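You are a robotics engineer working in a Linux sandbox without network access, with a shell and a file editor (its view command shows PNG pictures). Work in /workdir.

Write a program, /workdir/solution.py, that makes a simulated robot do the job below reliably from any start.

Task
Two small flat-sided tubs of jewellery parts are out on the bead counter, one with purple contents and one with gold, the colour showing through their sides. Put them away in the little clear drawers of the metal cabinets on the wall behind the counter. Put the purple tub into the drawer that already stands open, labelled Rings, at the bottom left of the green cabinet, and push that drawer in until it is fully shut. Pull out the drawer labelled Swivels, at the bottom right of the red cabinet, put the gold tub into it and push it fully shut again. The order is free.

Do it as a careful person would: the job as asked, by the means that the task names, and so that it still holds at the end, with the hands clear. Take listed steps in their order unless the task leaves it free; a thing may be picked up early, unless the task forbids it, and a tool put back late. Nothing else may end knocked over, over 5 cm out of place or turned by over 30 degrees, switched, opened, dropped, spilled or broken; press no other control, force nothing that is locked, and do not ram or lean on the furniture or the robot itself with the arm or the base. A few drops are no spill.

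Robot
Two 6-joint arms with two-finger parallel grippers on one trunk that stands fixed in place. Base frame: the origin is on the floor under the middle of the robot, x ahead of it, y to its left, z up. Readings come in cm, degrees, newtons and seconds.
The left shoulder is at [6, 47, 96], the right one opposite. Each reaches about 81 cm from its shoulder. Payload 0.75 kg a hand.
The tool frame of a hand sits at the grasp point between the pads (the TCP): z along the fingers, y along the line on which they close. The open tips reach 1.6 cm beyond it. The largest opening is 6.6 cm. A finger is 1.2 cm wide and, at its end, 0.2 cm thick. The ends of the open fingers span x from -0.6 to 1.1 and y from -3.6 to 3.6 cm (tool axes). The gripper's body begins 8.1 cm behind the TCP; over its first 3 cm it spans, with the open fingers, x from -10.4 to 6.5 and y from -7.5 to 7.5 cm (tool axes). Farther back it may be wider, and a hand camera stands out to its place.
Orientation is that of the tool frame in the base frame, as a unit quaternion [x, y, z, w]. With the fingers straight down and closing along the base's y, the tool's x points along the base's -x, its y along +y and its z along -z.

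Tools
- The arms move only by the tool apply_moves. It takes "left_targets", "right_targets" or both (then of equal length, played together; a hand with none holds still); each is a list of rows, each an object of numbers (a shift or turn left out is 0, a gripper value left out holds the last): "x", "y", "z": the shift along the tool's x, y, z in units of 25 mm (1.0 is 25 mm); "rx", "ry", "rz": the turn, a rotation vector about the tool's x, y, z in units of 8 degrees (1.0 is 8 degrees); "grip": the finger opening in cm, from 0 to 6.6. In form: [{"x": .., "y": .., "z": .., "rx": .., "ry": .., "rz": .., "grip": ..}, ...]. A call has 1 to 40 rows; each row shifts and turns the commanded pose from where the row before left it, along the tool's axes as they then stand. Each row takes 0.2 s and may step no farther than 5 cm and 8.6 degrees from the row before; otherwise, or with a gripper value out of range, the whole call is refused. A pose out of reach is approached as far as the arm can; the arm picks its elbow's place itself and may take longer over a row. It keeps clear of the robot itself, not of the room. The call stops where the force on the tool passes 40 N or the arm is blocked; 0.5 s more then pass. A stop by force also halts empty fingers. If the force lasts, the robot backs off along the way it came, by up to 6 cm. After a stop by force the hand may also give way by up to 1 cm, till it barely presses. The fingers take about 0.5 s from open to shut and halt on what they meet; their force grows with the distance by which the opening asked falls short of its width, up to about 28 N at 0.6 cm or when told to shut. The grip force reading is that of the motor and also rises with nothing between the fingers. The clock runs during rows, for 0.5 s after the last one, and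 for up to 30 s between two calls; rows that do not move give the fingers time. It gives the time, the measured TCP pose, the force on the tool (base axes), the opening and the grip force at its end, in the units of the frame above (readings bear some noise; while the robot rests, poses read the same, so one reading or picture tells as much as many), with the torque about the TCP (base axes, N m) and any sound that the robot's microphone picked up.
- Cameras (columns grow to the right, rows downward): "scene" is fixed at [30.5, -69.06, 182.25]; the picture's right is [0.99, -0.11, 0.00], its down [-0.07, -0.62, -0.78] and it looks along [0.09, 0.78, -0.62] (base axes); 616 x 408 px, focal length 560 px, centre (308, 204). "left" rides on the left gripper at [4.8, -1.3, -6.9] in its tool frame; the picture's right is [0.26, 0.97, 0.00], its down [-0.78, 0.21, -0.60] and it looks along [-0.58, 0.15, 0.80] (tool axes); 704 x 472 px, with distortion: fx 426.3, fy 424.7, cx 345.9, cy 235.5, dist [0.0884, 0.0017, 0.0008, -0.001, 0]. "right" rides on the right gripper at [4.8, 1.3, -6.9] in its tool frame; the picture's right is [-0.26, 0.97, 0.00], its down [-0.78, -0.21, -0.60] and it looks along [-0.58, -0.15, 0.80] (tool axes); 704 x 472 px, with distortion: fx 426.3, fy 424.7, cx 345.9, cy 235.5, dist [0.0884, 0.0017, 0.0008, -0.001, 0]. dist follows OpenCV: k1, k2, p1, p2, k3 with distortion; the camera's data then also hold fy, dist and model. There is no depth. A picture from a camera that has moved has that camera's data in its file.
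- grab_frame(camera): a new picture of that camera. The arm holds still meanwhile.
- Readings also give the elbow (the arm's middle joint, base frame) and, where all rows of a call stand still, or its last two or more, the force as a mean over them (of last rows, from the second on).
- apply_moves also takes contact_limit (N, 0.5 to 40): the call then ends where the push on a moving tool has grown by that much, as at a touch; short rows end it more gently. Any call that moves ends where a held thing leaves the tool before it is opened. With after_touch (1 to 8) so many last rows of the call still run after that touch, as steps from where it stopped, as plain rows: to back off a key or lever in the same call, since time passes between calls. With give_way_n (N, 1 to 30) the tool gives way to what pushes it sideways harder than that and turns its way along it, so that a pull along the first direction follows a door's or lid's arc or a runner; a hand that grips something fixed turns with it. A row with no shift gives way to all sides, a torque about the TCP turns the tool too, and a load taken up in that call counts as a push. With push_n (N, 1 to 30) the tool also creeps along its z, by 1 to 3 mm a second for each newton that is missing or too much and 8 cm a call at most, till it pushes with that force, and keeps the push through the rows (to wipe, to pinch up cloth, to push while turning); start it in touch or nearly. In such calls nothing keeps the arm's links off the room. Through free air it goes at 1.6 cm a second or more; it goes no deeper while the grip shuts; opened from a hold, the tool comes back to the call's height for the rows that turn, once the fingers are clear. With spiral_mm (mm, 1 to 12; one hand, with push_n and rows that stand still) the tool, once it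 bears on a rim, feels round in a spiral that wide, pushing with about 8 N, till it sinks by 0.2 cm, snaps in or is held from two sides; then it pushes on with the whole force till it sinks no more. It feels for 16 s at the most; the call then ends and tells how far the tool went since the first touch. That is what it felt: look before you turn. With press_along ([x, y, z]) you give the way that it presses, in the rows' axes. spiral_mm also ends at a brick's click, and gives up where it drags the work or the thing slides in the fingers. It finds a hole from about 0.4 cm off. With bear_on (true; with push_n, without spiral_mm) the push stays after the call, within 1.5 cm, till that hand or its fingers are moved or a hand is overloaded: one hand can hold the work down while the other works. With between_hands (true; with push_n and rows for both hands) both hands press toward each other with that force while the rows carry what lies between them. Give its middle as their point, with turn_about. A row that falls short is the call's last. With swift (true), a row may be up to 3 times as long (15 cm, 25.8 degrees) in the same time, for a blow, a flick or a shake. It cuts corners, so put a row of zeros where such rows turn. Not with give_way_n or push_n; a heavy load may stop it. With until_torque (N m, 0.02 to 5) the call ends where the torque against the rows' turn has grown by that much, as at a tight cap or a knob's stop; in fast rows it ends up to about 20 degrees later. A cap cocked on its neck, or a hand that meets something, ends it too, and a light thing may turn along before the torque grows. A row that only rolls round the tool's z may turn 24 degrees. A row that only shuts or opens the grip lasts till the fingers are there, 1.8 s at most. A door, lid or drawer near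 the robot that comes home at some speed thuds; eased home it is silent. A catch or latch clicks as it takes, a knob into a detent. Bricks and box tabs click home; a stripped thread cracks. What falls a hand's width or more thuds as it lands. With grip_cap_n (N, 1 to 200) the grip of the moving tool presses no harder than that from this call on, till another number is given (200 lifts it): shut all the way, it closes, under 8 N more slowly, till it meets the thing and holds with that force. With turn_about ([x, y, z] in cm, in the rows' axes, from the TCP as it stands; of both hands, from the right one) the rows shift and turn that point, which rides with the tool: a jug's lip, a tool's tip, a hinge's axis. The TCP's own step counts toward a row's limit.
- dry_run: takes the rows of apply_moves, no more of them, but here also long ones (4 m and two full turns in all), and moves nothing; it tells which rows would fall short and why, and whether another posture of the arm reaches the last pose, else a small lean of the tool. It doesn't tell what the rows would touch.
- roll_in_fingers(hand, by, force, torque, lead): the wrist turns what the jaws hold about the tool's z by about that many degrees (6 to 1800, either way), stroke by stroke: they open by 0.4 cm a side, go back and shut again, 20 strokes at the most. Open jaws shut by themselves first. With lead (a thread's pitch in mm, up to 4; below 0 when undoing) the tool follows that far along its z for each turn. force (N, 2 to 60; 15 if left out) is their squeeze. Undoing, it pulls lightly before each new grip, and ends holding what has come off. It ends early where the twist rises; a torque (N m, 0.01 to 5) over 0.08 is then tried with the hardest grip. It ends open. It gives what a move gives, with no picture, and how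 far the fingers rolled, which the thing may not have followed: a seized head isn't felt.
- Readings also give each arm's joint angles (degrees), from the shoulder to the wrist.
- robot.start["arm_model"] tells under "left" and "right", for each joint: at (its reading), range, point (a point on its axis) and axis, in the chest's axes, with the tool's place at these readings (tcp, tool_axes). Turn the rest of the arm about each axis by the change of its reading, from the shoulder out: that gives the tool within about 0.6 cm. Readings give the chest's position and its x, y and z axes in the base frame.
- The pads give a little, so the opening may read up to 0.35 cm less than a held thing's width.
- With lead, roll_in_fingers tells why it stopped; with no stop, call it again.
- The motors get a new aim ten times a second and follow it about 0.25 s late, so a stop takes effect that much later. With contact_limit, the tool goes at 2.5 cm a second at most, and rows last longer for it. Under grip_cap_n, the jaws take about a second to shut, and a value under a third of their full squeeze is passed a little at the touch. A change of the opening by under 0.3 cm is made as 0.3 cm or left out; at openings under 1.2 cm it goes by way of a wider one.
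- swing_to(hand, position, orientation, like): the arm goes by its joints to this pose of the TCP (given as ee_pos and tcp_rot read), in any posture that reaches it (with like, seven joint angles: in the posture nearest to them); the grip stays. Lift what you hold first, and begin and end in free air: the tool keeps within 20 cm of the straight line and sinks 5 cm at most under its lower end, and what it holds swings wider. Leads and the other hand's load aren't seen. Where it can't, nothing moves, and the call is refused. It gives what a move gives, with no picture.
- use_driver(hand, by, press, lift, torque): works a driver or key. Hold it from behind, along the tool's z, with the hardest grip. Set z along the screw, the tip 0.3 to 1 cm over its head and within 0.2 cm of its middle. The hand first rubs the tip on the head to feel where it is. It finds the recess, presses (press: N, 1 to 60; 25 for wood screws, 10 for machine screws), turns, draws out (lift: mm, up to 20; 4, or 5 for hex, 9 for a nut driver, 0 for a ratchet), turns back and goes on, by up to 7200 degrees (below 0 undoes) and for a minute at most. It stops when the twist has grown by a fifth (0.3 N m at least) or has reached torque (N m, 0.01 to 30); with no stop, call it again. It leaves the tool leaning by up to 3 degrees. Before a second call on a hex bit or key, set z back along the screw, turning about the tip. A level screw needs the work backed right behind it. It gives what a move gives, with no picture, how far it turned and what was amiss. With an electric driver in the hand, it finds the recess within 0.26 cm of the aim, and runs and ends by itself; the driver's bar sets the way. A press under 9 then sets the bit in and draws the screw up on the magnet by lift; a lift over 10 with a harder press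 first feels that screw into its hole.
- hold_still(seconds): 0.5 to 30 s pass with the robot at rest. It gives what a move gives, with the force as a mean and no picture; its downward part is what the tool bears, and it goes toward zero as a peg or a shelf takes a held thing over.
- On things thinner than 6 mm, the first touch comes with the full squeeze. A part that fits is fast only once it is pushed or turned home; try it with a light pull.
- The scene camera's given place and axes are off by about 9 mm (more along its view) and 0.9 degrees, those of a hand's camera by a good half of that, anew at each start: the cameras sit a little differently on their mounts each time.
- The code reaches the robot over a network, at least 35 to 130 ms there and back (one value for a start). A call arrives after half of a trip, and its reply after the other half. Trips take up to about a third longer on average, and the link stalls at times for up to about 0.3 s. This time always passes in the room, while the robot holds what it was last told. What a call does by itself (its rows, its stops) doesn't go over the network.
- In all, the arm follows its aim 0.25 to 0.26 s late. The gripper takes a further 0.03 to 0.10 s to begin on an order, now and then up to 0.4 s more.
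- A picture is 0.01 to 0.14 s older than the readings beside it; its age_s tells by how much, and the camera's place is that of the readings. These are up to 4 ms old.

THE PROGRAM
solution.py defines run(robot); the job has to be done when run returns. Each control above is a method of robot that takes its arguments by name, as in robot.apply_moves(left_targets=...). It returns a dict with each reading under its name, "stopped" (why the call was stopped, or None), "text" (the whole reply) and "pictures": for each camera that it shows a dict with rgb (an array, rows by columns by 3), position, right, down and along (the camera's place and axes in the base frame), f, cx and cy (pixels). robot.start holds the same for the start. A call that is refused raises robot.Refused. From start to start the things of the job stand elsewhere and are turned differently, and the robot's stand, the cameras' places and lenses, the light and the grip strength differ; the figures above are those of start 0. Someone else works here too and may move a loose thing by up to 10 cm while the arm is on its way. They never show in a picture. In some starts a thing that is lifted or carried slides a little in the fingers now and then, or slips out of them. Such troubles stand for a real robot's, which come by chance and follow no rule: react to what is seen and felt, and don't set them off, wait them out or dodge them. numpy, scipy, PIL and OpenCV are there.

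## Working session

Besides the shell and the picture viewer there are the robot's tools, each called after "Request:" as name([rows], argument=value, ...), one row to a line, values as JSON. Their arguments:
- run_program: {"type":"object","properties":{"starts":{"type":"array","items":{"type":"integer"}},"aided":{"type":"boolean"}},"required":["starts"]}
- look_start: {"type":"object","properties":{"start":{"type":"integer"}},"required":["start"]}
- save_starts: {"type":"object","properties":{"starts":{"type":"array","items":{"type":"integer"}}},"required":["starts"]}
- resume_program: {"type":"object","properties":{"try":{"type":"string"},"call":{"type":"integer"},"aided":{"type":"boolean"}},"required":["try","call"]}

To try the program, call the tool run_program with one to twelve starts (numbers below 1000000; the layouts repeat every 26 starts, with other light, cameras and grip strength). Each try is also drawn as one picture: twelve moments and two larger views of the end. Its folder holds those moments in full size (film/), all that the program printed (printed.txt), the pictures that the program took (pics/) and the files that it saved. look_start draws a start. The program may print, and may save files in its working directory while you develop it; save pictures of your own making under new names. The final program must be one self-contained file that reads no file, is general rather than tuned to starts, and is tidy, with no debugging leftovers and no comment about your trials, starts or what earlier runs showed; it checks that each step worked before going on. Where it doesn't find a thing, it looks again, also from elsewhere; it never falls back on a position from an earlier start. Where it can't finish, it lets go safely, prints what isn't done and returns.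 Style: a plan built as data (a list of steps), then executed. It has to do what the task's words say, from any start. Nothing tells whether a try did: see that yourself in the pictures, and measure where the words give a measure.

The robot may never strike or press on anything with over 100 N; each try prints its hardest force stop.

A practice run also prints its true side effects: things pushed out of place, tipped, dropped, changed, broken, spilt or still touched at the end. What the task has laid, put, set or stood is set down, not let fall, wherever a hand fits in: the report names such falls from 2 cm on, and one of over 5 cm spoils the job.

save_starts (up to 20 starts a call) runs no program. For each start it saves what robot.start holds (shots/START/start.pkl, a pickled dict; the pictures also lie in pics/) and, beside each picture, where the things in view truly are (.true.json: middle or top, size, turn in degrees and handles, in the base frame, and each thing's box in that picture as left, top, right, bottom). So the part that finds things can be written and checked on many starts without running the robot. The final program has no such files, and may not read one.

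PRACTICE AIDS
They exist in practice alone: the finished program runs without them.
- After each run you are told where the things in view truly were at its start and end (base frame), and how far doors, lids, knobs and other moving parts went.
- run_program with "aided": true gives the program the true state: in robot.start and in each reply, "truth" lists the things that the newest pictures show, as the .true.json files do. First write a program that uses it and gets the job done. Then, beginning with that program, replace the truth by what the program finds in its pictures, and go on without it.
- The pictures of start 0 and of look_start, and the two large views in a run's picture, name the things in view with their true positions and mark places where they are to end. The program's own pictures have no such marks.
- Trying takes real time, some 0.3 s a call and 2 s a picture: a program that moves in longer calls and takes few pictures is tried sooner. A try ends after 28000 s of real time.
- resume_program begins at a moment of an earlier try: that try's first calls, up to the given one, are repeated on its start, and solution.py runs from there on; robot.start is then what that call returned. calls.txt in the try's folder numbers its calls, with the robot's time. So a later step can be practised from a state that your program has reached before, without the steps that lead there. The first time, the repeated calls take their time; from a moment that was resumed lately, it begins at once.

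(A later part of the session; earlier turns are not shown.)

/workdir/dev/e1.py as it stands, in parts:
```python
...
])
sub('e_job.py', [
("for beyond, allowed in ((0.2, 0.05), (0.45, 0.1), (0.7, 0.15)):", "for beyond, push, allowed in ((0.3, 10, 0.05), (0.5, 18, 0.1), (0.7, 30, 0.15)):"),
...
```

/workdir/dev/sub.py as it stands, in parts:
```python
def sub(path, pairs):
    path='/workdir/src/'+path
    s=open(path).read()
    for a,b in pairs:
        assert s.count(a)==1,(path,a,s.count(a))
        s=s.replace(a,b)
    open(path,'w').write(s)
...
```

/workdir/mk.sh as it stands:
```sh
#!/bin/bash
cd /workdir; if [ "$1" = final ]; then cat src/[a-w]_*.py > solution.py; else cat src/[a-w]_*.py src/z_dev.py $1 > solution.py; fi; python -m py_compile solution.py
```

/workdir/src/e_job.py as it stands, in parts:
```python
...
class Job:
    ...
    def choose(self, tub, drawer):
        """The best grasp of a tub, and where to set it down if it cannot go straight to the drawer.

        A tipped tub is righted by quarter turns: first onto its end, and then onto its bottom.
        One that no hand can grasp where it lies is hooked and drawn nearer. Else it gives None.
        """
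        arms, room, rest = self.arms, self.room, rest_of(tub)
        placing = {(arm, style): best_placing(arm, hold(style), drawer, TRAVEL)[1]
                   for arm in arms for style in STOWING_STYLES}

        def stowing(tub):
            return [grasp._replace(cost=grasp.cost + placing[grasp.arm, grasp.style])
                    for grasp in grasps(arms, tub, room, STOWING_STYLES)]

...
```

Request:
run_program(starts=[0,24,5])

```text
start 0: the program ran to its end; ended at 526 s after 299 calls; force stops 1, the hardest at 40 N; side effects: none; picture: runs/062_start0/film.png
truly, at the start (base frame, cm): rings tub middle [39.1, 5.9, 87.4], turned 98.0 degrees; rings compartment top [59.6, 12.2, 98.8], turned -90.0 degrees; rings drawer middle [61.4, 12.2, 100.4], slid to 11.5 (shut 0.0, open 11.5); swivels drawer middle [72.9, 26.2, 100.4], slid to 0.0 (shut 0.0, open 11.5); swivels tub middle [31.3, 21.9, 87.4], turned -159.0 degrees; kettle lid middle [41.1, -18.5, 107.5], turned to -0.0 degrees (shut 0.0, open 82.0); kettle middle [41.0, -21.3, 97.4], turned -90.0 degrees; portion cup middle [36.0, 37.8, 89.3], turned 0.0 degrees; portion cup middle [36.0, 46.8, 89.3], turned 0.0 degrees; numbers tub middle [70.1, 26.2, 126.7], turned -87.0 degrees; kettle base middle [41.0, -18.2, 87.1], turned -90.0 degrees; axles tub middle [70.1, 26.2, 133.3], turned -91.0 degrees; seals tub middle [70.1, -28.8, 113.5], turned -87.0 degrees; drops drawer middle [72.9, 34.4, 120.2], slid to 0.0 (shut 0.0, open 11.5); bugles drawer middle [72.9, 26.2, 120.2], slid to -0.0 (shut 0.0, open 11.5); letters drawer middle [72.9, 34.4, 126.8], slid to 0.0 (shut 0.0, open 11.5)
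truly, at the end (base frame, cm): rings tub middle [70.7, 12.2, 100.3], turned 90.0 degrees; rings drawer middle [72.9, 12.2, 100.4], slid to -0.0 (shut 0.0, open 11.5); swivels drawer middle [72.9, 26.2, 100.4], slid to -0.0 (shut 0.0, open 11.5); swivels tub middle [70.6, 26.3, 100.3], turned 90.0 degrees; kettle lid middle [41.1, -18.5, 107.5], turned to -0.0 degrees (shut 0.0, open 82.0); portion cup middle [36.0, 46.8, 89.3], turned 0.0 degrees; portion cup middle [36.0, 37.8, 89.3], turned 0.0 degrees; kettle middle [41.0, -21.3, 97.4], turned -90.0 degrees; sequin spoon middle [36.0, 56.8, 86.7], turned 0.0 degrees; sequin bowl middle [38.0, 70.8, 88.8], turned 0.0 degrees; tubes drawer middle [72.9, 50.8, 120.2], slid to -0.0 (shut 0.0, open 11.5); discs drawer middle [72.9, 42.6, 120.2], slid to 0.0 (shut 0.0, open 11.5); staples drawer middle [72.9, 50.8, 126.8], slid to 0.0 (shut 0.0, open 11.5); nibs drawer middle [72.9, 42.6, 126.8], slid to 0.0 (shut 0.0, open 11.5); chains drawer middle [72.9, 50.8, 113.6], slid to -0.0 (shut 0.0, open 11.5); cords drawer middle [72.9, 42.6, 113.6], slid to -0.0 (shut 0.0, open 11.5)
truly, parts that move: rings drawer slides from 0 (shut) to 115 (open) mm: 115 at the start, -0 to 115 on the way, -0 at the end; swivels drawer slides from 0 (shut) to 115 (open) mm: 0 at the start, 0 to 114.4 on the way, -0 at the end; kettle lid turns from 0 (shut) to 82 (open) degrees: -0 at the start, -0 to -0 on the way, -0 at the end; drops drawer slides from 0 (shut) to 115 (open) mm: 0 at the start, 0 to 0 on the way, 0 at the end; bugles drawer slides from 0 (shut) to 115 (open) mm: -0 at the start, -0 to -0 on the way, -0 at the end; letters drawer slides from 0 (shut) to 115 (open) mm: 0 at the start, 0 to 0 on the way, 0 at the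 end; snow drawer slides from 0 (shut) to 115 (open) mm: -0 at the start, -0 to -0 on the way, -0 at the end; wax drawer slides from 0 (shut) to 115 (open) mm: 0 at the start, 0 to 0 on the way, 0 at the end
Both tubs are put away and both drawers are shut.

start 24: the program ran to its end; ended at 559 s after 318 calls; force stops 1, the hardest at 40 N; side effects: none; picture: runs/062_start24/film.png
truly, at the start (base frame, cm): rings tub middle [36.6, -18.8, 87.4], turned -92.0 degrees; rings compartment top [59.6, -12.8, 98.8], turned -90.0 degrees; rings drawer middle [61.4, -12.8, 100.4], slid to 11.5 (shut 0.0, open 11.5); swivels drawer middle [72.9, 1.2, 100.4], slid to 0.0 (shut 0.0, open 11.5); swivels tub middle [39.1, -10.9, 87.4], turned 178.0 degrees; kettle lid middle [41.1, -43.5, 107.5], turned to -0.0 degrees (shut 0.0, open 82.0); kettle middle [41.0, -46.3, 97.4], turned -90.0 degrees; kettle switch middle [31.3, -48.7, 89.8], turned to 0.0 degrees (shut 0.0, open 14.0); spare jar cap middle [38.0, 61.0, 94.1], turned -90.0 degrees; sequin bowl middle [42.4, 43.0, 88.8], turned 0.0 degrees; spare jar middle [38.0, 61.0, 90.2], turned -90.0 degrees; kettle base middle [41.0, -43.2, 87.1], turned -90.0 degrees; glass gravel jar cap middle [38.0, 73.0, 94.1], turned -90.0 degrees; sequin spoon middle [40.4, 29.0, 86.7], turned 0.0 degrees; glass gravel jar middle [38.0, 73.0, 90.2], turned -90.0 degrees; frames tub middle [70.1, -45.6, 113.5], turned -94.0 degrees
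truly, at the end (base frame, cm): rings tub middle [70.6, -12.9, 100.3], turned -89.0 degrees; rings drawer middle [72.9, -12.8, 100.4], slid to -0.0 (shut 0.0, open 11.5); swivels drawer middle [72.9, 1.2, 100.4], slid to -0.0 (shut 0.0, open 11.5); swivels tub middle [71.0, 0.7, 100.3], turned 84.0 degrees; kettle lid middle [41.1, -43.5, 107.5], turned to -0.0 degrees (shut 0.0, open 82.0); kettle middle [41.0, -46.3, 97.4], turned -90.0 degrees; kettle switch middle [31.3, -48.7, 89.8], turned to 0.0 degrees (shut 0.0, open 14.0); kettle base middle [41.0, -43.2, 87.1], turned -90.0 degrees; berries tub middle [70.1, -45.6, 120.1], turned -87.0 degrees; wings tub middle [70.1, -45.6, 126.7], turned -92.0 degrees; frames tub middle [70.1, -45.6, 113.5], turned -94.0 degrees; fins tub middle [70.1, -53.8, 126.7], turned -92.0 degrees; flowers tub middle [70.1, -37.4, 120.1], turned -90.0 degrees; paws tub middle [70.1, -37.4, 126.7], turned -91.0 degrees; seals tub middle [70.1, -53.8, 113.5], turned -87.0 degrees; arrows tub middle [70.1, -37.4, 113.5], turned -87.0 degrees
truly, parts that move: rings drawer slides from 0 (shut) to 115 (open) mm: 115 at the start, -0 to 115 on the way, -0 at the end; swivels drawer slides from 0 (shut) to 115 (open) mm: 0 at the start, 0 to 114.8 on the way, -0 at the end; kettle lid turns from 0 (shut) to 82 (open) degrees: -0 at the start, -0 to -0 on the way, -0 at the end; kettle switch turns from 0 (shut) to 14 (open) degrees: 0 at the start, 0 to 0 on the way, 0 at the end; snow drawer slides from 0 (shut) to 115 (open) mm: -0 at the start, -0 to -0 on the way, -0 at the end; wax drawer slides from 0 (shut) to 115 (open) mm: 0 at the start, 0 to 0 on the way, 0 at the end; crowns drawer slides from 0 (shut) to 115 (open) mm: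 0 at the start, 0 to 0 on the way, 0 at the end; suns drawer slides from 0 (shut) to 115 (open) mm: 0 at the start, 0 to 0 on the way, 0 at the end
Both tubs are put away and both drawers are shut.

start 5: the program ran to its end; ended at 576 s after 331 calls; force stops 2, the hardest at 40 N; side effects: none; picture: runs/062_start5/film.png
truly, at the start (base frame, cm): rings tub middle [33.4, 15.2, 87.4], turned -124.0 degrees; rings compartment top [59.6, 12.2, 98.8], turned -90.0 degrees; rings drawer middle [61.4, 12.2, 100.4], slid to 11.5 (shut 0.0, open 11.5); swivels drawer middle [72.9, 26.2, 100.4], slid to 0.0 (shut 0.0, open 11.5); swivels tub middle [40.6, 26.1, 87.4], turned -91.0 degrees; kettle lid middle [41.1, -18.5, 107.5], turned to -0.0 degrees (shut 0.0, open 82.0); kettle switch middle [31.3, -23.7, 89.8], turned to 0.0 degrees (shut 0.0, open 14.0); kettle middle [41.0, -21.3, 97.4], turned -90.0 degrees; portion cup middle [45.5, 35.0, 89.3], turned 0.0 degrees; portion cup middle [45.5, 44.0, 89.3], turned 0.0 degrees; kettle base middle [41.0, -18.2, 87.1], turned -90.0 degrees; drops tub middle [70.1, 34.4, 120.1], turned -92.0 degrees; bugles tub middle [70.1, 26.2, 120.1], turned -92.0 degrees; numbers tub middle [70.1, 26.2, 126.7], turned -87.0 degrees; loops tub middle [70.1, 34.4, 113.5], turned -91.0 degrees; tabs tub middle [70.1, 26.2, 113.5], turned -89.0 degrees
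truly, at the end (base frame, cm): rings tub middle [71.0, 12.1, 100.3], turned -90.0 degrees; rings drawer middle [72.9, 12.2, 100.4], slid to -0.0 (shut 0.0, open 11.5); swivels drawer middle [72.9, 26.2, 100.4], slid to -0.0 (shut 0.0, open 11.5); swivels tub middle [70.3, 26.2, 100.3], turned -94.0 degrees; swivels compartment top [71.1, 26.2, 98.8], turned -90.0 degrees; kettle lid middle [41.1, -18.5, 107.5], turned to -0.0 degrees (shut 0.0, open 82.0); portion cup middle [45.5, 44.0, 89.3], turned 0.0 degrees; kettle switch middle [31.3, -23.7, 89.8], turned to 0.0 degrees (shut 0.0, open 14.0); kettle middle [41.0, -21.3, 97.4], turned -90.0 degrees; portion cup middle [45.5, 35.0, 89.3], turned 0.0 degrees; tubes tub middle [70.1, 50.8, 120.1], turned -91.0 degrees; sequin spoon middle [45.5, 54.0, 86.7], turned 0.0 degrees; staples tub middle [70.1, 50.8, 126.7], turned -93.0 degrees; nibs tub middle [70.1, 42.6, 126.7], turned -88.0 degrees; chains tub middle [70.1, 50.8, 113.5], turned -92.0 degrees; cords tub middle [70.1, 42.6, 113.5], turned -94.0 degrees
truly, parts that move: rings drawer slides from 0 (shut) to 115 (open) mm: 115 at the start, -0 to 115 on the way, -0 at the end; swivels drawer slides from 0 (shut) to 115 (open) mm: 0 at the start, 0 to 114.6 on the way, -0 at the end; kettle lid turns from 0 (shut) to 82 (open) degrees: -0 at the start, -0 to -0 on the way, -0 at the end; kettle switch turns from 0 (shut) to 14 (open) degrees: 0 at the start, 0 to 0 on the way, 0 at the end; snow drawer slides from 0 (shut) to 115 (open) mm: -0 at the start, -0 to -0 on the way, -0 at the end; wax drawer slides from 0 (shut) to 115 (open) mm: 0 at the start, 0 to 0 on the way, 0 at the end; crowns drawer slides from 0 (shut) to 115 (open) mm: 0 at the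 start, 0 to 0 on the way, 0 at the end; suns drawer slides from 0 (shut) to 115 (open) mm: 0 at the start, 0 to 0 on the way, 0 at the end
Both tubs are put away and both drawers are shut.
```

```bash
cd /workdir; for s in 0 24 5; do echo == $s; grep -E "SPOTS|PARK|choose|STOP|> (shut|pull|stow|draw|set_down)|!|heard" runs/062_start$s/dev.txt | cut -c1-110; done; sed -n 30,41p runs/061_start12/calls.txt; ./mk.sh
```

```text
== 0
 > shut Rings
  STOP stopped in row 14 (left hand): the force on the tool passed its limit at 40 N (the readings are from af
 SPOTS 42
 PARK [53.63  6.94 88.65] h44 s0
 > set_down left
 > pull Rings
 > stow purple Rings
  > pull Rings
  > pull Rings
  choose NONE
  > shut Rings
  choose left style (30, 1.0) h45 cost 0.03 STAGE upright[30.   -8.   88.65] h0 s0
  choose left style (10, 0.0) h43 cost 0.02 STAGE upright[ 30.   -12.    88.65] h30 s0
  > set_down left
  > pull Rings
  choose left style (5, 1.0) h30 cost 1.83 
  choose left style (5, 1.0) h30 cost 1.79 
 > shut Rings
 SPOTS 34
 PARK [52.22 14.96 88.65] h69 s0
 > set_down left
 > pull Swivels
 > stow gold Swivels
  > pull Swivels
  > pull Swivels
  choose NONE
  > shut Swivels
  choose left style (30, 1.0) h69 cost 0.05 STAGE upright[40.    8.   88.65] h0 s0
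  choose left style (30, 1.0) h69 cost 0.02 STAGE upright[40.    0.   88.65] h60 s0
  > set_down left
  > pull Swivels
  choose left style (5, 1.0) h60 cost 1.83 
  choose left style (5, 1.0) h60 cost 1.79 
 > shut Swivels
== 24
 > shut Rings
 SPOTS 40
 PARK [56.55 -7.64 88.65] h-5 s0
 > set_down right
 > pull Rings
 > stow purple Rings
  > pull Rings
  > pull Rings
  choose NONE
  > shut Rings
  choose right style (38, 1.0) h-3 cost 0.01 STAGE upright[35.   12.   88.65] h30 s0
  choose right style (30, 1.0) h-5 cost 0.01 STAGE upright[35.   12.   88.65] h30 s0
  > set_down right
  > pull Rings
  choose right style (5, 1.0) h30 cost 1.83 
  choose right style (5, 1.0) h30 cost 1.79 
 > shut Rings
 SPOTS 30
 PARK [52.11 14.98 88.65] h82 s0
 > set_down right
 > pull Swivels
 > stow gold Swivels
  > pull Swivels
  > pull Swivels
  choose NONE
  > shut Swivels
   TEXT heard: thud
  choose right style None h57 cost 4.00 STAGE on end[50.13 12.07 88.85] h57 s134
  choose right style None h57 cost 3.08 STAGE on end[50.2  12.01 88.59] h57 s134
  > draw_nearer right
  choose left style (38, -0.7) h-99 cost 0.58 STAGE upright[30.   12.   88.65] h-150 s0
  choose left style (38, -0.7) h-98 cost 0.03 STAGE upright[30.    8.   88.65] h30 s0
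  > set_down left
  > pull Swivels
  choose left style (5, 1.0) h30 cost 2.96 
  choose left style (5, 1.0) h31 cost 2.88 
 > shut Swivels
  STOP stopped in row 1 (left hand): the force on the tool passed its limit at 40 N (the readings are from aft
== 5
 > shut Rings
  STOP stopped in row 14 (left hand): the force on the tool passed its limit at 40 N (the readings are from af
 SPOTS 40
 PARK [55.82  7.33 88.65] h8 s0
 > set_down left
 > pull Rings
 > stow purple Rings
  > pull Rings
  > pull Rings
  choose NONE
  > shut Rings
   STOP stopped in row 14 (left hand): the force on the tool passed its limit at 40 N (the readings are from a
  choose left style (38, 1.0) h7 cost 0.01 STAGE upright[40.   -8.   88.65] h0 s0
  choose left style (30, 1.0) h8 cost 0.01 STAGE upright[40.   -4.   88.65] h0 s0
  > set_down left
  > pull Rings
  choose left style (5, 1.0) h0 cost 1.83 
  choose left style (5, 1.0) h0 cost 1.79 
 > shut Rings
 SPOTS 39
 PARK [55.72  6.16 88.65] h-10 s0
 > set_down left
 > pull Swivels
 > stow gold Swivels
  > pull Swivels
  > pull Swivels
  choose left style (46, -0.7) h-10 cost 4.60 STAGE upright[35.   -8.   88.65] h-30 s0
  choose NONE
  > shut Swivels
  choose left style (46, -0.7) h-9 cost 0.46 STAGE upright[ 35.   -12.    88.65] h-30 s0
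  choose left style (46, 0.0) h-9 cost 0.46 STAGE upright[35.   -8.   88.65] h-30 s0
  > set_down left
  > pull Swivels
  choose left style (5, 1.0) h-30 cost 1.83 
  choose left style (5, 1.0) h-31 cost 1.79 
 > shut Swivels
30 83.6 s grab_frame
31 85.0 s apply_moves
32 86.1 s apply_moves
33 87.6 s apply_moves
34 89.1 s apply_moves
35 90.1 s apply_moves
36 92.0 s apply_moves
37 92.1 s grab_frame
38 95.6 s apply_moves
39 96.8 s apply_moves
40 98.7 s apply_moves
41 99.5 s apply_moves
```

Request:
resume_program(try="061_start12", call=102)

```text
start 12: the program ran to its end; ended at 609 s after 222 calls; force stops 0; side effects: none; picture: runs/063_start12/film.png
truly, at the start (base frame, cm): rings tub middle [28.7, -1.2, 87.4], turned -22.0 degrees; rings compartment top [59.6, -2.8, 98.8], turned -90.0 degrees; rings drawer middle [61.4, -2.8, 100.4], slid to 11.5 (shut 0.0, open 11.5); swivels drawer middle [72.9, 11.2, 100.4], slid to 0.0 (shut 0.0, open 11.5); swivels tub middle [35.3, 15.1, 87.4], turned -130.0 degrees; kettle lid middle [41.1, -33.5, 107.5], turned to -0.0 degrees (shut 0.0, open 82.0); kettle middle [41.0, -36.3, 97.4], turned -90.0 degrees; kettle switch middle [31.3, -38.7, 89.8], turned to 0.0 degrees (shut 0.0, open 14.0); sequin bowl middle [47.1, 53.0, 88.8], turned 0.0 degrees; spare jar cap middle [38.0, 71.0, 94.1], turned -90.0 degrees; kettle base middle [41.0, -33.2, 87.1], turned -90.0 degrees; sequin spoon middle [45.1, 39.0, 86.7], turned 0.0 degrees; portion cup middle [45.1, 29.0, 89.3], turned 0.0 degrees; spare jar middle [38.0, 71.0, 90.2], turned -90.0 degrees; lockets tub middle [70.1, 44.0, 113.5], turned -88.0 degrees; seals tub middle [70.1, -43.8, 113.5], turned -87.0 degrees
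truly, at the end (base frame, cm): rings tub middle [71.2, -2.7, 100.3], turned 99.0 degrees; rings compartment top [71.1, -2.8, 98.8], turned -90.0 degrees; rings drawer middle [72.9, -2.8, 100.4], slid to -0.0 (shut 0.0, open 11.5); swivels drawer middle [72.9, 11.2, 100.4], slid to -0.0 (shut 0.0, open 11.5); swivels tub middle [70.5, 11.2, 100.3], turned 89.0 degrees; kettle lid middle [41.1, -33.5, 107.5], turned to -0.0 degrees (shut 0.0, open 82.0); kettle middle [41.0, -36.3, 97.4], turned -90.0 degrees; kettle switch middle [31.3, -38.7, 89.8], turned to 0.0 degrees (shut 0.0, open 14.0); spare jar cap middle [38.0, 71.0, 94.1], turned -90.0 degrees; sequin bowl middle [47.1, 53.0, 88.8], turned 0.0 degrees; moons tub middle [70.1, 52.2, 120.1], turned -93.0 degrees; tacks tub middle [70.1, 44.0, 126.7], turned -92.0 degrees; washers tub middle [70.1, 52.2, 126.7], turned -91.0 degrees; sequin spoon middle [45.1, 39.0, 86.7], turned 0.0 degrees; lockets tub middle [70.1, 44.0, 113.5], turned -88.0 degrees; cameos tub middle [70.1, 52.2, 113.5], turned -89.0 degrees
truly, parts that move: rings drawer slides from 0 (shut) to 115 (open) mm: 115 at the start, -0 to 115 on the way, -0 at the end; swivels drawer slides from 0 (shut) to 115 (open) mm: 0 at the start, 0 to 115 on the way, -0 at the end; kettle lid turns from 0 (shut) to 82 (open) degrees: -0 at the start, -0 to -0 on the way, -0 at the end; kettle switch turns from 0 (shut) to 14 (open) degrees: 0 at the start, 0 to 0 on the way, 0 at the end; snow drawer slides from 0 (shut) to 115 (open) mm: -0 at the start, -0 to -0 on the way, -0 at the end; wax drawer slides from 0 (shut) to 115 (open) mm: 0 at the start, 0 to 0 on the way, 0 at the end; crowns drawer slides from 0 (shut) to 115 (open) mm: 0 at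 the start, 0 to 0 on the way, 0 at the end; suns drawer slides from 0 (shut) to 115 (open) mm: 0 at the start, 0 to 0 on the way, 0 at the end
Trying to put the gold tub into the Swivels drawer: the tub slipped out of the fingers.
Both tubs are put away and both drawers are shut.
```

```bash
cd /workdir/dev; python - <<'E'
from sub import *
sub('e_job.py',[('''        One that no hand can grasp where it lies is hooked and drawn nearer. Else it gives None.
''','''        One that no hand can grasp where it lies is hooked and drawn nearer. Gives None if not
        even that can be done.
''')])
E
cd ..; ./mk.sh final; cp -r src src_v9; cp solution.py dev/solution_run064.py; md5sum solution.py; wc -l solution.py; awk 'length>100{print FILENAME": "FNR}' solution.py; grep -n -i -E "truth|open\(|pickle|debug|trial|start [0-9]|TODO|imwrite|say\(" solution.py; python -m pyflakes solution.py 2>&1 | head; grep -n "print(" solution.py; ls runs | sed 's/.*_start//' | sort -un | awk '$1>=260000 && $1<=260030 || $1>=910000 && $1<=910030'
```

```text
6a186252a8e5be015fe9950a632cc223  solution.py
1727 solution.py
951:    def is_open(self, drawer):
1417:            direct = stowing(tub) if room.is_open(drawer) else []
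1438:            if choice is None and self.room.is_open(drawer):
1562:            if not self.room.is_open(drawer):
1648:        if not self.room.is_open(drawer):
python3.13: No module named pyflakes
1709:            print(f"Trying to {words}: {trouble}.")
1715:                print(f"Letting go and backing off: {trouble}.")
1725:            print("Not done:", "; ".join(words for words, *_ in left) + ".")
1727:    print("Both tubs are put away and both drawers are shut.")
```

Request:
run_program(starts=[260000,260002,260004,260007,260009,260011,260012,260015,260016,260019,260022,260024])

```text
start 260000: the program ran to its end; ended at 328 s after 174 calls; force stops 0; side effects: none; picture: runs/064_start260000/film.png
truly, at the start (base frame, cm): rings tub middle [39.1, 5.9, 87.4], turned 98.0 degrees; rings compartment top [59.6, 12.2, 98.8], turned -90.0 degrees; rings drawer middle [61.4, 12.2, 100.4], slid to 11.5 (shut 0.0, open 11.5); swivels drawer middle [72.9, 26.2, 100.4], slid to 0.0 (shut 0.0, open 11.5); swivels tub middle [31.3, 21.9, 87.4], turned -159.0 degrees; kettle lid middle [41.1, -18.5, 107.5], turned to -0.0 degrees (shut 0.0, open 82.0); kettle middle [41.0, -21.3, 97.4], turned -90.0 degrees; portion cup middle [36.0, 37.8, 89.3], turned 0.0 degrees; portion cup middle [36.0, 46.8, 89.3], turned 0.0 degrees; bugles tub middle [70.1, 26.2, 120.1], turned -92.0 degrees; drops tub middle [70.1, 34.4, 120.1], turned -92.0 degrees; numbers tub middle [70.1, 26.2, 126.7], turned -87.0 degrees; kettle base middle [41.0, -18.2, 87.1], turned -90.0 degrees; tabs tub middle [70.1, 26.2, 113.5], turned -89.0 degrees; axles tub middle [70.1, 26.2, 133.3], turned -91.0 degrees; wheels tub middle [70.1, 34.4, 133.3], turned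 -89.0 degrees
truly, at the end (base frame, cm): rings tub middle [34.8, 15.4, 87.4], turned -165.0 degrees; rings compartment top [59.6, 12.2, 98.8], turned -90.0 degrees; rings drawer middle [61.4, 12.2, 100.4], slid to 11.5 (shut 0.0, open 11.5); swivels drawer middle [72.9, 26.2, 100.4], slid to 0.0 (shut 0.0, open 11.5); swivels tub middle [31.5, 21.4, 87.4], turned -165.0 degrees; kettle lid middle [41.1, -18.5, 107.5], turned to -0.0 degrees (shut 0.0, open 82.0); portion cup middle [36.0, 46.8, 89.3], turned 0.0 degrees; portion cup middle [36.0, 37.8, 89.3], turned 0.0 degrees; kettle middle [41.0, -21.3, 97.4], turned -90.0 degrees; sequin spoon middle [36.0, 56.8, 86.7], turned 0.0 degrees; drops tub middle [70.1, 34.4, 120.1], turned -92.0 degrees; hinges tub middle [70.1, 50.8, 133.3], turned -89.0 degrees; knobs tub middle [70.1, 42.6, 133.3], turned -92.0 degrees; tubes drawer middle [72.9, 50.8, 120.2], slid to -0.0 (shut 0.0, open 11.5); discs drawer middle [72.9, 42.6, 120.2], slid to 0.0 (shut 0.0, open 11.5); sequin bowl middle [38.0, 70.8, 88.8], turned 0.0 degrees
truly, parts that move: rings drawer slides from 0 (shut) to 115 (open) mm: 115 at the start, 115 to 115 on the way, 115 at the end; swivels drawer slides from 0 (shut) to 115 (open) mm: 0 at the start, 0 to 0 on the way, 0 at the end; kettle lid turns from 0 (shut) to 82 (open) degrees: -0 at the start, -0 to -0 on the way, -0 at the end; snow drawer slides from 0 (shut) to 115 (open) mm: -0 at the start, -0 to -0 on the way, -0 at the end; suns drawer slides from 0 (shut) to 115 (open) mm: 0 at the start, 0 to 0 on the way, 0 at the end; wax drawer slides from 0 (shut) to 115 (open) mm: 0 at the start, 0 to 0 on the way, 0 at the end; crowns drawer slides from 0 (shut) to 115 (open) mm: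 0 at the start, 0 to 0 on the way, 0 at the end; labels drawer slides from 0 (shut) to 115 (open) mm: 0 at the start, 0 to 0 on the way, 0 at the end
Trying to put the purple tub into the Rings drawer: the tub slipped out of the fingers.
Trying to put the purple tub into the Rings drawer: the tub in the hand is not the purple one.
Trying to put the purple tub into the Rings drawer: the tub in the hand is not the purple one.
Trying to put the purple tub into the Rings drawer: the tub in the hand is not the purple one.
Trying to put the purple tub into the Rings drawer: the tub slipped out of the fingers.
Trying to put the purple tub into the Rings drawer: the tub in the hand is not the purple one.
Not done: put the purple tub into the Rings drawer; shut the Rings drawer; pull out the Swivels drawer; put the gold tub into the Swivels drawer; shut the Swivels drawer.

start 260002: the program ran to its end; ended at 204 s after 103 calls; force stops 0; side effects: none; picture: runs/064_start260002/film.png
truly, at the start (base frame, cm): rings tub middle [33.2, -26.3, 87.4], turned -34.0 degrees; rings drawer middle [61.4, -22.8, 100.4], slid to 11.5 (shut 0.0, open 11.5); swivels drawer middle [72.9, -8.8, 100.4], slid to 0.0 (shut 0.0, open 11.5); swivels tub middle [36.2, -2.6, 87.4], turned -26.0 degrees; kettle lid middle [41.1, -53.5, 107.5], turned to -0.0 degrees (shut 0.0, open 82.0); spare jar cap middle [38.0, 51.0, 94.1], turned -90.0 degrees; kettle middle [41.0, -56.3, 97.4], turned -90.0 degrees; glass gravel jar cap middle [38.0, 63.0, 94.1], turned -90.0 degrees; spare jar middle [38.0, 51.0, 90.2], turned -90.0 degrees; kettle switch middle [31.3, -58.7, 89.8], turned to 0.0 degrees (shut 0.0, open 14.0); kettle base middle [41.0, -53.2, 87.1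], turned -90.0 degrees; glass gravel jar middle [38.0, 63.0, 90.2], turned -90.0 degrees; measuring jug middle [51.5, 65.0, 93.2], turned 0.0 degrees; bead jar cap middle [38.0, 75.0, 94.1], turned -90.0 degrees; sequin bowl middle [49.9, 33.0, 88.8], turned 0.0 degrees; bead jar middle [38.0, 75.0, 90.2], turned -90.0 degrees
truly, at the end (base frame, cm): rings tub middle [71.1, -22.8, 100.3], turned 85.0 degrees; rings drawer middle [72.9, -22.8, 100.4], slid to -0.0 (shut 0.0, open 11.5); swivels drawer middle [72.9, -8.8, 100.4], slid to -0.0 (shut 0.0, open 11.5); swivels tub middle [70.7, -8.6, 100.3], turned 97.0 degrees; spare jar cap middle [38.0, 51.0, 94.1], turned -90.0 degrees; glass gravel jar cap middle [38.0, 63.0, 94.1], turned -90.0 degrees; spare jar middle [38.0, 51.0, 90.2], turned -90.0 degrees; kettle middle [41.0, -56.3, 97.4], turned -90.0 degrees; glass gravel jar middle [38.0, 63.0, 90.2], turned -90.0 degrees; measuring jug middle [51.5, 65.0, 93.2], turned 0.0 degrees; bead jar cap middle [38.0, 75.0, 94.1], turned -90.0 degrees; kettle base middle [41.0, -53.2, 87.1], turned -90.0 degrees; sequin bowl middle [49.9, 33.0, 88.8], turned 0.0 degrees; boats tub middle [70.1, -39.2, 120.1], turned -92.0 degrees; bead jar middle [38.0, 75.0, 90.2], turned -90.0 degrees; noses tub middle [70.1, -39.2, 126.7], turned -90.0 degrees
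truly, parts that move: rings drawer slides from 0 (shut) to 115 (open) mm: 115 at the start, -0 to 115 on the way, -0 at the end; swivels drawer slides from 0 (shut) to 115 (open) mm: 0 at the start, 0 to 115 on the way, -0 at the end; kettle lid turns from 0 (shut) to 82 (open) degrees: -0 at the start, -0 to -0 on the way, -0 at the end; kettle switch turns from 0 (shut) to 14 (open) degrees: 0 at the start, 0 to 0 on the way, 0 at the end; snow drawer slides from 0 (shut) to 115 (open) mm: -0 at the start, -0 to -0 on the way, -0 at the end; wax drawer slides from 0 (shut) to 115 (open) mm: 0 at the start, 0 to 0 on the way, 0 at the end; crowns drawer slides from 0 (shut) to 115 (open) mm: 0 at the start, 0 to 0 on the way, 0 at the end; suns drawer slides from 0 (shut) to 115 (open) mm: 0 at the start, 0 to 0 on the way, 0 at the end
Both tubs are put away and both drawers are shut.

start 260004: the program ran to its end; ended at 212 s after 108 calls; force stops 2, the hardest at 40 N; side effects: none; picture: runs/064_start260004/film.png
truly, at the start (base frame, cm): rings tub middle [28.2, 2.2, 87.4], turned -174.0 degrees; rings compartment top [59.6, -2.8, 98.8], turned -90.0 degrees; rings drawer middle [61.4, -2.8, 100.4], slid to 11.5 (shut 0.0, open 11.5); swivels drawer middle [72.9, 11.2, 100.4], slid to 0.0 (shut 0.0, open 11.5); swivels tub middle [38.0, 14.3, 87.4], turned 72.0 degrees; kettle lid middle [41.1, -33.5, 107.5], turned to -0.0 degrees (shut 0.0, open 82.0); kettle middle [41.0, -36.3, 97.4], turned -90.0 degrees; kettle switch middle [31.3, -38.7, 89.8], turned to 0.0 degrees (shut 0.0, open 14.0); sequin bowl middle [38.0, 57.4, 88.8], turned 0.0 degrees; sequin spoon middle [36.0, 43.4, 86.7], turned 0.0 degrees; portion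 cup middle [36.0, 33.4, 89.3], turned 0.0 degrees; spare jar cap middle [38.0, 71.0, 94.1], turned -90.0 degrees; kettle base middle [41.0, -33.2, 87.1], turned -90.0 degrees; portion cup middle [36.0, 24.4, 89.3], turned 0.0 degrees; spare jar middle [38.0, 71.0, 90.2], turned -90.0 degrees; seals tub middle [70.1, -43.8, 113.5], turned -87.0 degrees
truly, at the end (base frame, cm): rings tub middle [71.6, -2.9, 100.3], turned -88.0 degrees; rings drawer middle [72.9, -2.8, 100.4], slid to -0.0 (shut 0.0, open 11.5); swivels drawer middle [72.9, 11.2, 100.4], slid to -0.0 (shut 0.0, open 11.5); swivels tub middle [70.5, 11.1, 100.3], turned 94.0 degrees; kettle lid middle [41.1, -33.5, 107.5], turned to -0.0 degrees (shut 0.0, open 82.0); kettle middle [41.0, -36.3, 97.4], turned -90.0 degrees; kettle switch middle [31.3, -38.7, 89.8], turned to 0.0 degrees (shut 0.0, open 14.0); kettle base middle [41.0, -33.2, 87.1], turned -90.0 degrees; seals tub middle [70.1, -43.8, 113.5], turned -87.0 degrees; portion cup middle [36.0, 24.4, 89.3], turned 0.0 degrees; frames tub middle [70.1, -35.6, 113.5], turned -94.0 degrees; coins tub middle [70.1, -43.8, 106.9], turned -92.0 degrees; seals drawer middle [72.9, -43.8, 113.6], slid to 0.0 (shut 0.0, open 11.5); tokens tub middle [70.1, -35.6, 106.9], turned -95.0 degrees; berries drawer middle [72.9, -35.6, 120.2], slid to 0.0 (shut 0.0, open 11.5); chains drawer middle [72.9, 35.8, 113.6], slid to -0.0 (shut 0.0, open 11.5)
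truly, parts that move: rings drawer slides from 0 (shut) to 115 (open) mm: 115 at the start, -0 to 115 on the way, -0 at the end; swivels drawer slides from 0 (shut) to 115 (open) mm: 0 at the start, 0 to 115 on the way, -0 at the end; kettle lid turns from 0 (shut) to 82 (open) degrees: -0 at the start, -0 to -0 on the way, -0 at the end; kettle switch turns from 0 (shut) to 14 (open) degrees: 0 at the start, 0 to 0 on the way, 0 at the end; snow drawer slides from 0 (shut) to 115 (open) mm: -0 at the start, -0 to -0 on the way, -0 at the end; wax drawer slides from 0 (shut) to 115 (open) mm: 0 at the start, 0 to 0 on the way, 0 at the end; crowns drawer slides from 0 (shut) to 115 (open) mm: 0 at the start, 0 to 0 on the way, 0 at the end; suns drawer slides from 0 (shut) to 115 (open) mm: 0 at the start, 0 to 0 on the way, 0 at the end
Both tubs are put away and both drawers are shut.

start 260007: the program ran to its end; ended at 215 s after 111 calls; force stops 0; side effects: none; picture: runs/064_start260007/film.png
truly, at the start (base frame, cm): rings tub middle [29.3, -17.9, 87.4], turned 151.0 degrees; rings compartment top [59.6, -22.8, 98.8], turned -90.0 degrees; rings drawer middle [61.4, -22.8, 100.4], slid to 11.5 (shut 0.0, open 11.5); swivels drawer middle [72.9, -8.8, 100.4], slid to 0.0 (shut 0.0, open 11.5); swivels tub middle [27.8, -2.7, 87.4], turned -169.0 degrees; spare jar cap middle [38.0, 51.0, 94.1], turned -90.0 degrees; glass gravel jar cap middle [38.0, 63.0, 94.1], turned -90.0 degrees; spare jar middle [38.0, 51.0, 90.2], turned -90.0 degrees; sequin bowl middle [38.0, 38.4, 88.8], turned 0.0 degrees; kettle lid middle [41.1, -53.5, 107.5], turned to -0.0 degrees (shut 0.0, open 82.0); glass gravel jar middle [38.0, 63.0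, 90.2], turned -90.0 degrees; measuring jug middle [51.5, 65.0, 93.2], turned 0.0 degrees; bead jar cap middle [38.0, 75.0, 94.1], turned -90.0 degrees; sequin spoon middle [36.0, 24.4, 86.7], turned 0.0 degrees; bead jar middle [38.0, 75.0, 90.2], turned -90.0 degrees; kettle middle [41.0, -56.3, 97.4], turned -90.0 degrees
truly, at the end (base frame, cm): rings tub middle [70.8, -22.7, 100.3], turned -91.0 degrees; rings compartment top [71.1, -22.8, 98.8], turned -90.0 degrees; rings drawer middle [72.9, -22.8, 100.4], slid to -0.0 (shut 0.0, open 11.5); swivels drawer middle [72.9, -8.8, 100.4], slid to -0.0 (shut 0.0, open 11.5); kettle lid middle [41.1, -53.5, 107.5], turned to -0.0 degrees (shut 0.0, open 82.0); spare jar cap middle [38.0, 51.0, 94.1], turned -90.0 degrees; glass gravel jar cap middle [38.0, 63.0, 94.1], turned -90.0 degrees; spare jar middle [38.0, 51.0, 90.2], turned -90.0 degrees; kettle middle [41.0, -56.3, 97.4], turned -90.0 degrees; sequin bowl middle [38.0, 38.4, 88.8], turned 0.0 degrees; glass gravel jar middle [38.0, 63.0, 90.2], turned -90.0 degrees; measuring jug middle [51.5, 65.0, 93.2], turned 0.0 degrees; bead jar cap middle [38.0, 75.0, 94.1], turned -90.0 degrees; kettle base middle [41.0, -53.2, 87.1], turned -90.0 degrees; sequin spoon middle [36.0, 24.4, 86.7], turned 0.0 degrees; bead jar middle [38.0, 75.0, 90.2], turned -90.0 degrees
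truly, parts that move: rings drawer slides from 0 (shut) to 115 (open) mm: 115 at the start, -0 to 115 on the way, -0 at the end; swivels drawer slides from 0 (shut) to 115 (open) mm: 0 at the start, 0 to 115 on the way, -0 at the end; kettle lid turns from 0 (shut) to 82 (open) degrees: -0 at the start, -0 to -0 on the way, -0 at the end; snow drawer slides from 0 (shut) to 115 (open) mm: -0 at the start, -0 to -0 on the way, -0 at the end; wax drawer slides from 0 (shut) to 115 (open) mm: 0 at the start, 0 to 0 on the way, 0 at the end; crowns drawer slides from 0 (shut) to 115 (open) mm: 0 at the start, 0 to 0 on the way, 0 at the end; suns drawer slides from 0 (shut) to 115 (open) mm: 0 at the start, 0 to 0 on the way, 0 at the end; labels drawer slides from 0 (shut) to 115 (open) mm: 0 at the start, 0 to 0 on the way, 0 at the end
Both tubs are put away and both drawers are shut.

start 260009: the program ran to its end; ended at 2817 s after 939 calls; force stops 0; side effects: none; picture: runs/064_start260009/film.png
truly, at the start (base frame, cm): rings tub middle [41.2, -3.5, 87.4], turned -92.0 degrees; rings compartment top [59.6, 2.2, 98.8], turned -90.0 degrees; rings drawer middle [61.4, 2.2, 100.4], slid to 11.5 (shut 0.0, open 11.5); swivels drawer middle [72.9, 16.2, 100.4], slid to 0.0 (shut 0.0, open 11.5); swivels tub middle [32.9, 10.1, 87.4], turned 137.0 degrees; kettle lid middle [41.1, -28.5, 107.5], turned to -0.0 degrees (shut 0.0, open 82.0); kettle middle [41.0, -31.3, 97.4], turned -90.0 degrees; portion cup middle [41.8, 34.0, 89.3], turned 0.0 degrees; sequin spoon middle [41.8, 44.0, 86.7], turned 0.0 degrees; sequin bowl middle [43.8, 58.0, 88.8], turned 0.0 degrees; kettle base middle [41.0, -28.2, 87.1], turned -90.0 degrees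; portion cup middle [41.8, 25.0, 89.3], turned 0.0 degrees; spare jar cap middle [38.0, 76.0, 94.1], turned -90.0 degrees; spare jar middle [38.0, 76.0, 90.2], turned -90.0 degrees; lockets drawer middle [72.9, 49.0, 113.6], slid to 0.0 (shut 0.0, open 11.5); cubes drawer middle [72.9, 49.0, 120.2], slid to 0.0 (shut 0.0, open 11.5)
truly, at the end (base frame, cm): rings tub middle [37.6, 6.1, 90.0], turned 146.0 degrees; rings compartment top [59.6, 2.2, 98.8], turned -90.0 degrees; rings drawer middle [61.4, 2.2, 100.4], slid to 11.5 (shut 0.0, open 11.5); swivels drawer middle [72.9, 16.2, 100.4], slid to 0.0 (shut 0.0, open 11.5); swivels tub middle [32.6, 7.0, 87.4], turned 146.0 degrees; kettle lid middle [41.1, -28.5, 107.5], turned to -0.0 degrees (shut 0.0, open 82.0); kettle middle [41.0, -31.3, 97.4], turned -90.0 degrees; kettle switch middle [31.3, -33.7, 89.8], turned to 0.0 degrees (shut 0.0, open 14.0); portion cup middle [41.8, 34.0, 89.3], turned 0.0 degrees; sequin spoon middle [41.8, 44.0, 86.7], turned 0.0 degrees; sequin bowl middle [43.8, 58.0, 88.8], turned 0.0 degrees; portion cup middle [41.8, 25.0, 89.3], turned 0.0 degrees; kettle base middle [41.0, -28.2, 87.1], turned -90.0 degrees; cubes drawer middle [72.9, 49.0, 120.2], slid to 0.0 (shut 0.0, open 11.5); spare jar cap middle [38.0, 76.0, 94.1], turned -90.0 degrees; tubes drawer middle [72.9, 40.8, 120.2], slid to -0.0 (shut 0.0, open 11.5)
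truly, parts that move: rings drawer slides from 0 (shut) to 115 (open) mm: 115 at the start, 115 to 115 on the way, 115 at the end; swivels drawer slides from 0 (shut) to 115 (open) mm: 0 at the start, 0 to 0 on the way, 0 at the end; kettle lid turns from 0 (shut) to 82 (open) degrees: -0 at the start, -0 to -0 on the way, -0 at the end; lockets drawer slides from 0 (shut) to 115 (open) mm: 0 at the start, 0 to 0 on the way, 0 at the end; cubes drawer slides from 0 (shut) to 115 (open) mm: 0 at the start, 0 to 0 on the way, 0 at the end; snow drawer slides from 0 (shut) to 115 (open) mm: -0 at the start, -0 to -0 on the way, -0 at the end; wax drawer slides from 0 (shut) to 115 (open) mm: 0 at the start, 0 to 0 on the way, 0 at the end; suns drawer slides from 0 (shut) to 115 (open) mm: 0 at the start, 0 to 0 on the way, 0 at the end
Trying to put the purple tub into the Rings drawer: the tub slipped out of the fingers.
Trying to put the purple tub into the Rings drawer: the tub slipped out of the fingers.
Trying to put the purple tub into the Rings drawer: the purple tub cannot be made out on the counter.
Trying to put the purple tub into the Rings drawer: the purple tub could not be taken.
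Trying to put the purple tub into the Rings drawer: the purple tub could not be taken.
Trying to put the purple tub into the Rings drawer: the purple tub could not be taken.
Not done: put the purple tub into the Rings drawer; shut the Rings drawer; pull out the Swivels drawer; put the gold tub into the Swivels drawer; shut the Swivels drawer.

start 260011: the program ran to its end; ended at 205 s after 109 calls; force stops 0; side effects: none; picture: runs/064_start260011/film.png
truly, at the start (base frame, cm): rings tub middle [30.4, -16.0, 87.4], turned 86.0 degrees; rings drawer middle [61.4, -22.8, 100.4], slid to 11.5 (shut 0.0, open 11.5); swivels drawer middle [72.9, -8.8, 100.4], slid to 0.0 (shut 0.0, open 11.5); swivels tub middle [27.8, -8.0, 87.4], turned 162.0 degrees; spare jar cap middle [38.0, 51.0, 94.1], turned -90.0 degrees; spare jar middle [38.0, 51.0, 90.2], turned -90.0 degrees; glass gravel jar cap middle [38.0, 63.0, 94.1], turned -90.0 degrees; glass gravel jar middle [38.0, 63.0, 90.2], turned -90.0 degrees; measuring jug middle [51.5, 65.0, 93.2], turned 0.0 degrees; bead jar cap middle [38.0, 75.0, 94.1], turned -90.0 degrees; sequin bowl middle [50.3, 33.0, 88.8], turned 0.0 degrees; kettle lid middle [41.1, -53.5, 107.5], turned to -0.0 degrees (shut 0.0, open 82.0); bead jar middle [38.0, 75.0, 90.2], turned -90.0 degrees; ear wires tub middle [70.1, 46.2, 100.3], turned -93.0 degrees; suckers tub middle [70.1, -22.8, 126.7], turned -95.0 degrees; crimps tub middle [70.1, 54.4, 100.3], turned -90.0 degrees
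truly, at the end (base frame, cm): rings tub middle [70.9, -22.7, 100.3], turned 85.0 degrees; rings compartment top [71.1, -22.8, 98.8], turned -90.0 degrees; rings drawer middle [72.9, -22.8, 100.4], slid to -0.0 (shut 0.0, open 11.5); swivels drawer middle [72.9, -8.8, 100.4], slid to -0.0 (shut 0.0, open 11.5); kettle lid middle [41.1, -53.5, 107.5], turned to -0.0 degrees (shut 0.0, open 82.0); spare jar cap middle [38.0, 51.0, 94.1], turned -90.0 degrees; spare jar middle [38.0, 51.0, 90.2], turned -90.0 degrees; glass gravel jar cap middle [38.0, 63.0, 94.1], turned -90.0 degrees; kettle middle [41.0, -56.3, 97.4], turned -90.0 degrees; glass gravel jar middle [38.0, 63.0, 90.2], turned -90.0 degrees; kettle switch middle [31.3, -58.7, 89.8], turned to 0.0 degrees (shut 0.0, open 14.0); kettle base middle [41.0, -53.2, 87.1], turned -90.0 degrees; measuring jug middle [51.5, 65.0, 93.2], turned 0.0 degrees; bead jar cap middle [38.0, 75.0, 94.1], turned -90.0 degrees; sequin bowl middle [50.3, 33.0, 88.8], turned 0.0 degrees; flowers tub middle [70.1, -47.4, 120.1], turned -90.0 degrees
truly, parts that move: rings drawer slides from 0 (shut) to 115 (open) mm: 115 at the start, -0 to 115 on the way, -0 at the end; swivels drawer slides from 0 (shut) to 115 (open) mm: 0 at the start, 0 to 115 on the way, -0 at the end; kettle lid turns from 0 (shut) to 82 (open) degrees: -0 at the start, -0 to -0 on the way, -0 at the end; snow drawer slides from 0 (shut) to 115 (open) mm: -0 at the start, -0 to -0 on the way, -0 at the end; wax drawer slides from 0 (shut) to 115 (open) mm: 0 at the start, 0 to 0 on the way, 0 at the end; crowns drawer slides from 0 (shut) to 115 (open) mm: 0 at the start, 0 to 0 on the way, 0 at the end; suns drawer slides from 0 (shut) to 115 (open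) mm: 0 at the start, 0 to 0 on the way, 0 at the end; labels drawer slides from 0 (shut) to 115 (open) mm: 0 at the start, 0 to 0 on the way, 0 at the end
Both tubs are put away and both drawers are shut.

start 260012: the program ran to its end; ended at 226 s after 111 calls; force stops 0; side effects: none; picture: runs/064_start260012/film.png
truly, at the start (base frame, cm): rings tub middle [28.7, -1.2, 87.4], turned -22.0 degrees; rings compartment top [59.6, -2.8, 98.8], turned -90.0 degrees; rings drawer middle [61.4, -2.8, 100.4], slid to 11.5 (shut 0.0, open 11.5); swivels drawer middle [72.9, 11.2, 100.4], slid to 0.0 (shut 0.0, open 11.5); swivels tub middle [35.3, 15.1, 87.4], turned -130.0 degrees; kettle lid middle [41.1, -33.5, 107.5], turned to -0.0 degrees (shut 0.0, open 82.0); kettle middle [41.0, -36.3, 97.4], turned -90.0 degrees; kettle switch middle [31.3, -38.7, 89.8], turned to 0.0 degrees (shut 0.0, open 14.0); sequin bowl middle [47.1, 53.0, 88.8], turned 0.0 degrees; spare jar cap middle [38.0, 71.0, 94.1], turned -90.0 degrees; kettle base middle [41.0, -33.2, 87.1], turned -90.0 degrees; sequin spoon middle [45.1, 39.0, 86.7], turned 0.0 degrees; portion cup middle [45.1, 29.0, 89.3], turned 0.0 degrees; spare jar middle [38.0, 71.0, 90.2], turned -90.0 degrees; portion cup middle [45.1, 20.0, 89.3], turned 0.0 degrees; coins tub middle [70.1, -43.8, 106.9], turned -92.0 degrees
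truly, at the end (base frame, cm): rings tub middle [71.9, -2.5, 100.3], turned 89.0 degrees; rings drawer middle [72.9, -2.8, 100.4], slid to -0.0 (shut 0.0, open 11.5); swivels drawer middle [72.9, 11.2, 100.4], slid to -0.0 (shut 0.0, open 11.5); swivels tub middle [70.6, 11.2, 100.3], turned 88.0 degrees; kettle lid middle [41.1, -33.5, 107.5], turned to -0.0 degrees (shut 0.0, open 82.0); kettle middle [41.0, -36.3, 97.4], turned -90.0 degrees; kettle switch middle [31.3, -38.7, 89.8], turned to 0.0 degrees (shut 0.0, open 14.0); kettle base middle [41.0, -33.2, 87.1], turned -90.0 degrees; sequin spoon middle [45.1, 39.0, 86.7], turned 0.0 degrees; portion cup middle [45.1, 29.0, 89.3], turned 0.0 degrees; chains tub middle [70.1, 35.8, 113.5], turned -92.0 degrees; frames tub middle [70.1, -35.6, 113.5], turned -94.0 degrees; coins tub middle [70.1, -43.8, 106.9], turned -92.0 degrees; seals drawer middle [72.9, -43.8, 113.6], slid to 0.0 (shut 0.0, open 11.5); tubes drawer middle [72.9, 35.8, 120.2], slid to -0.0 (shut 0.0, open 11.5); tokens tub middle [70.1, -35.6, 106.9], turned -95.0 degrees
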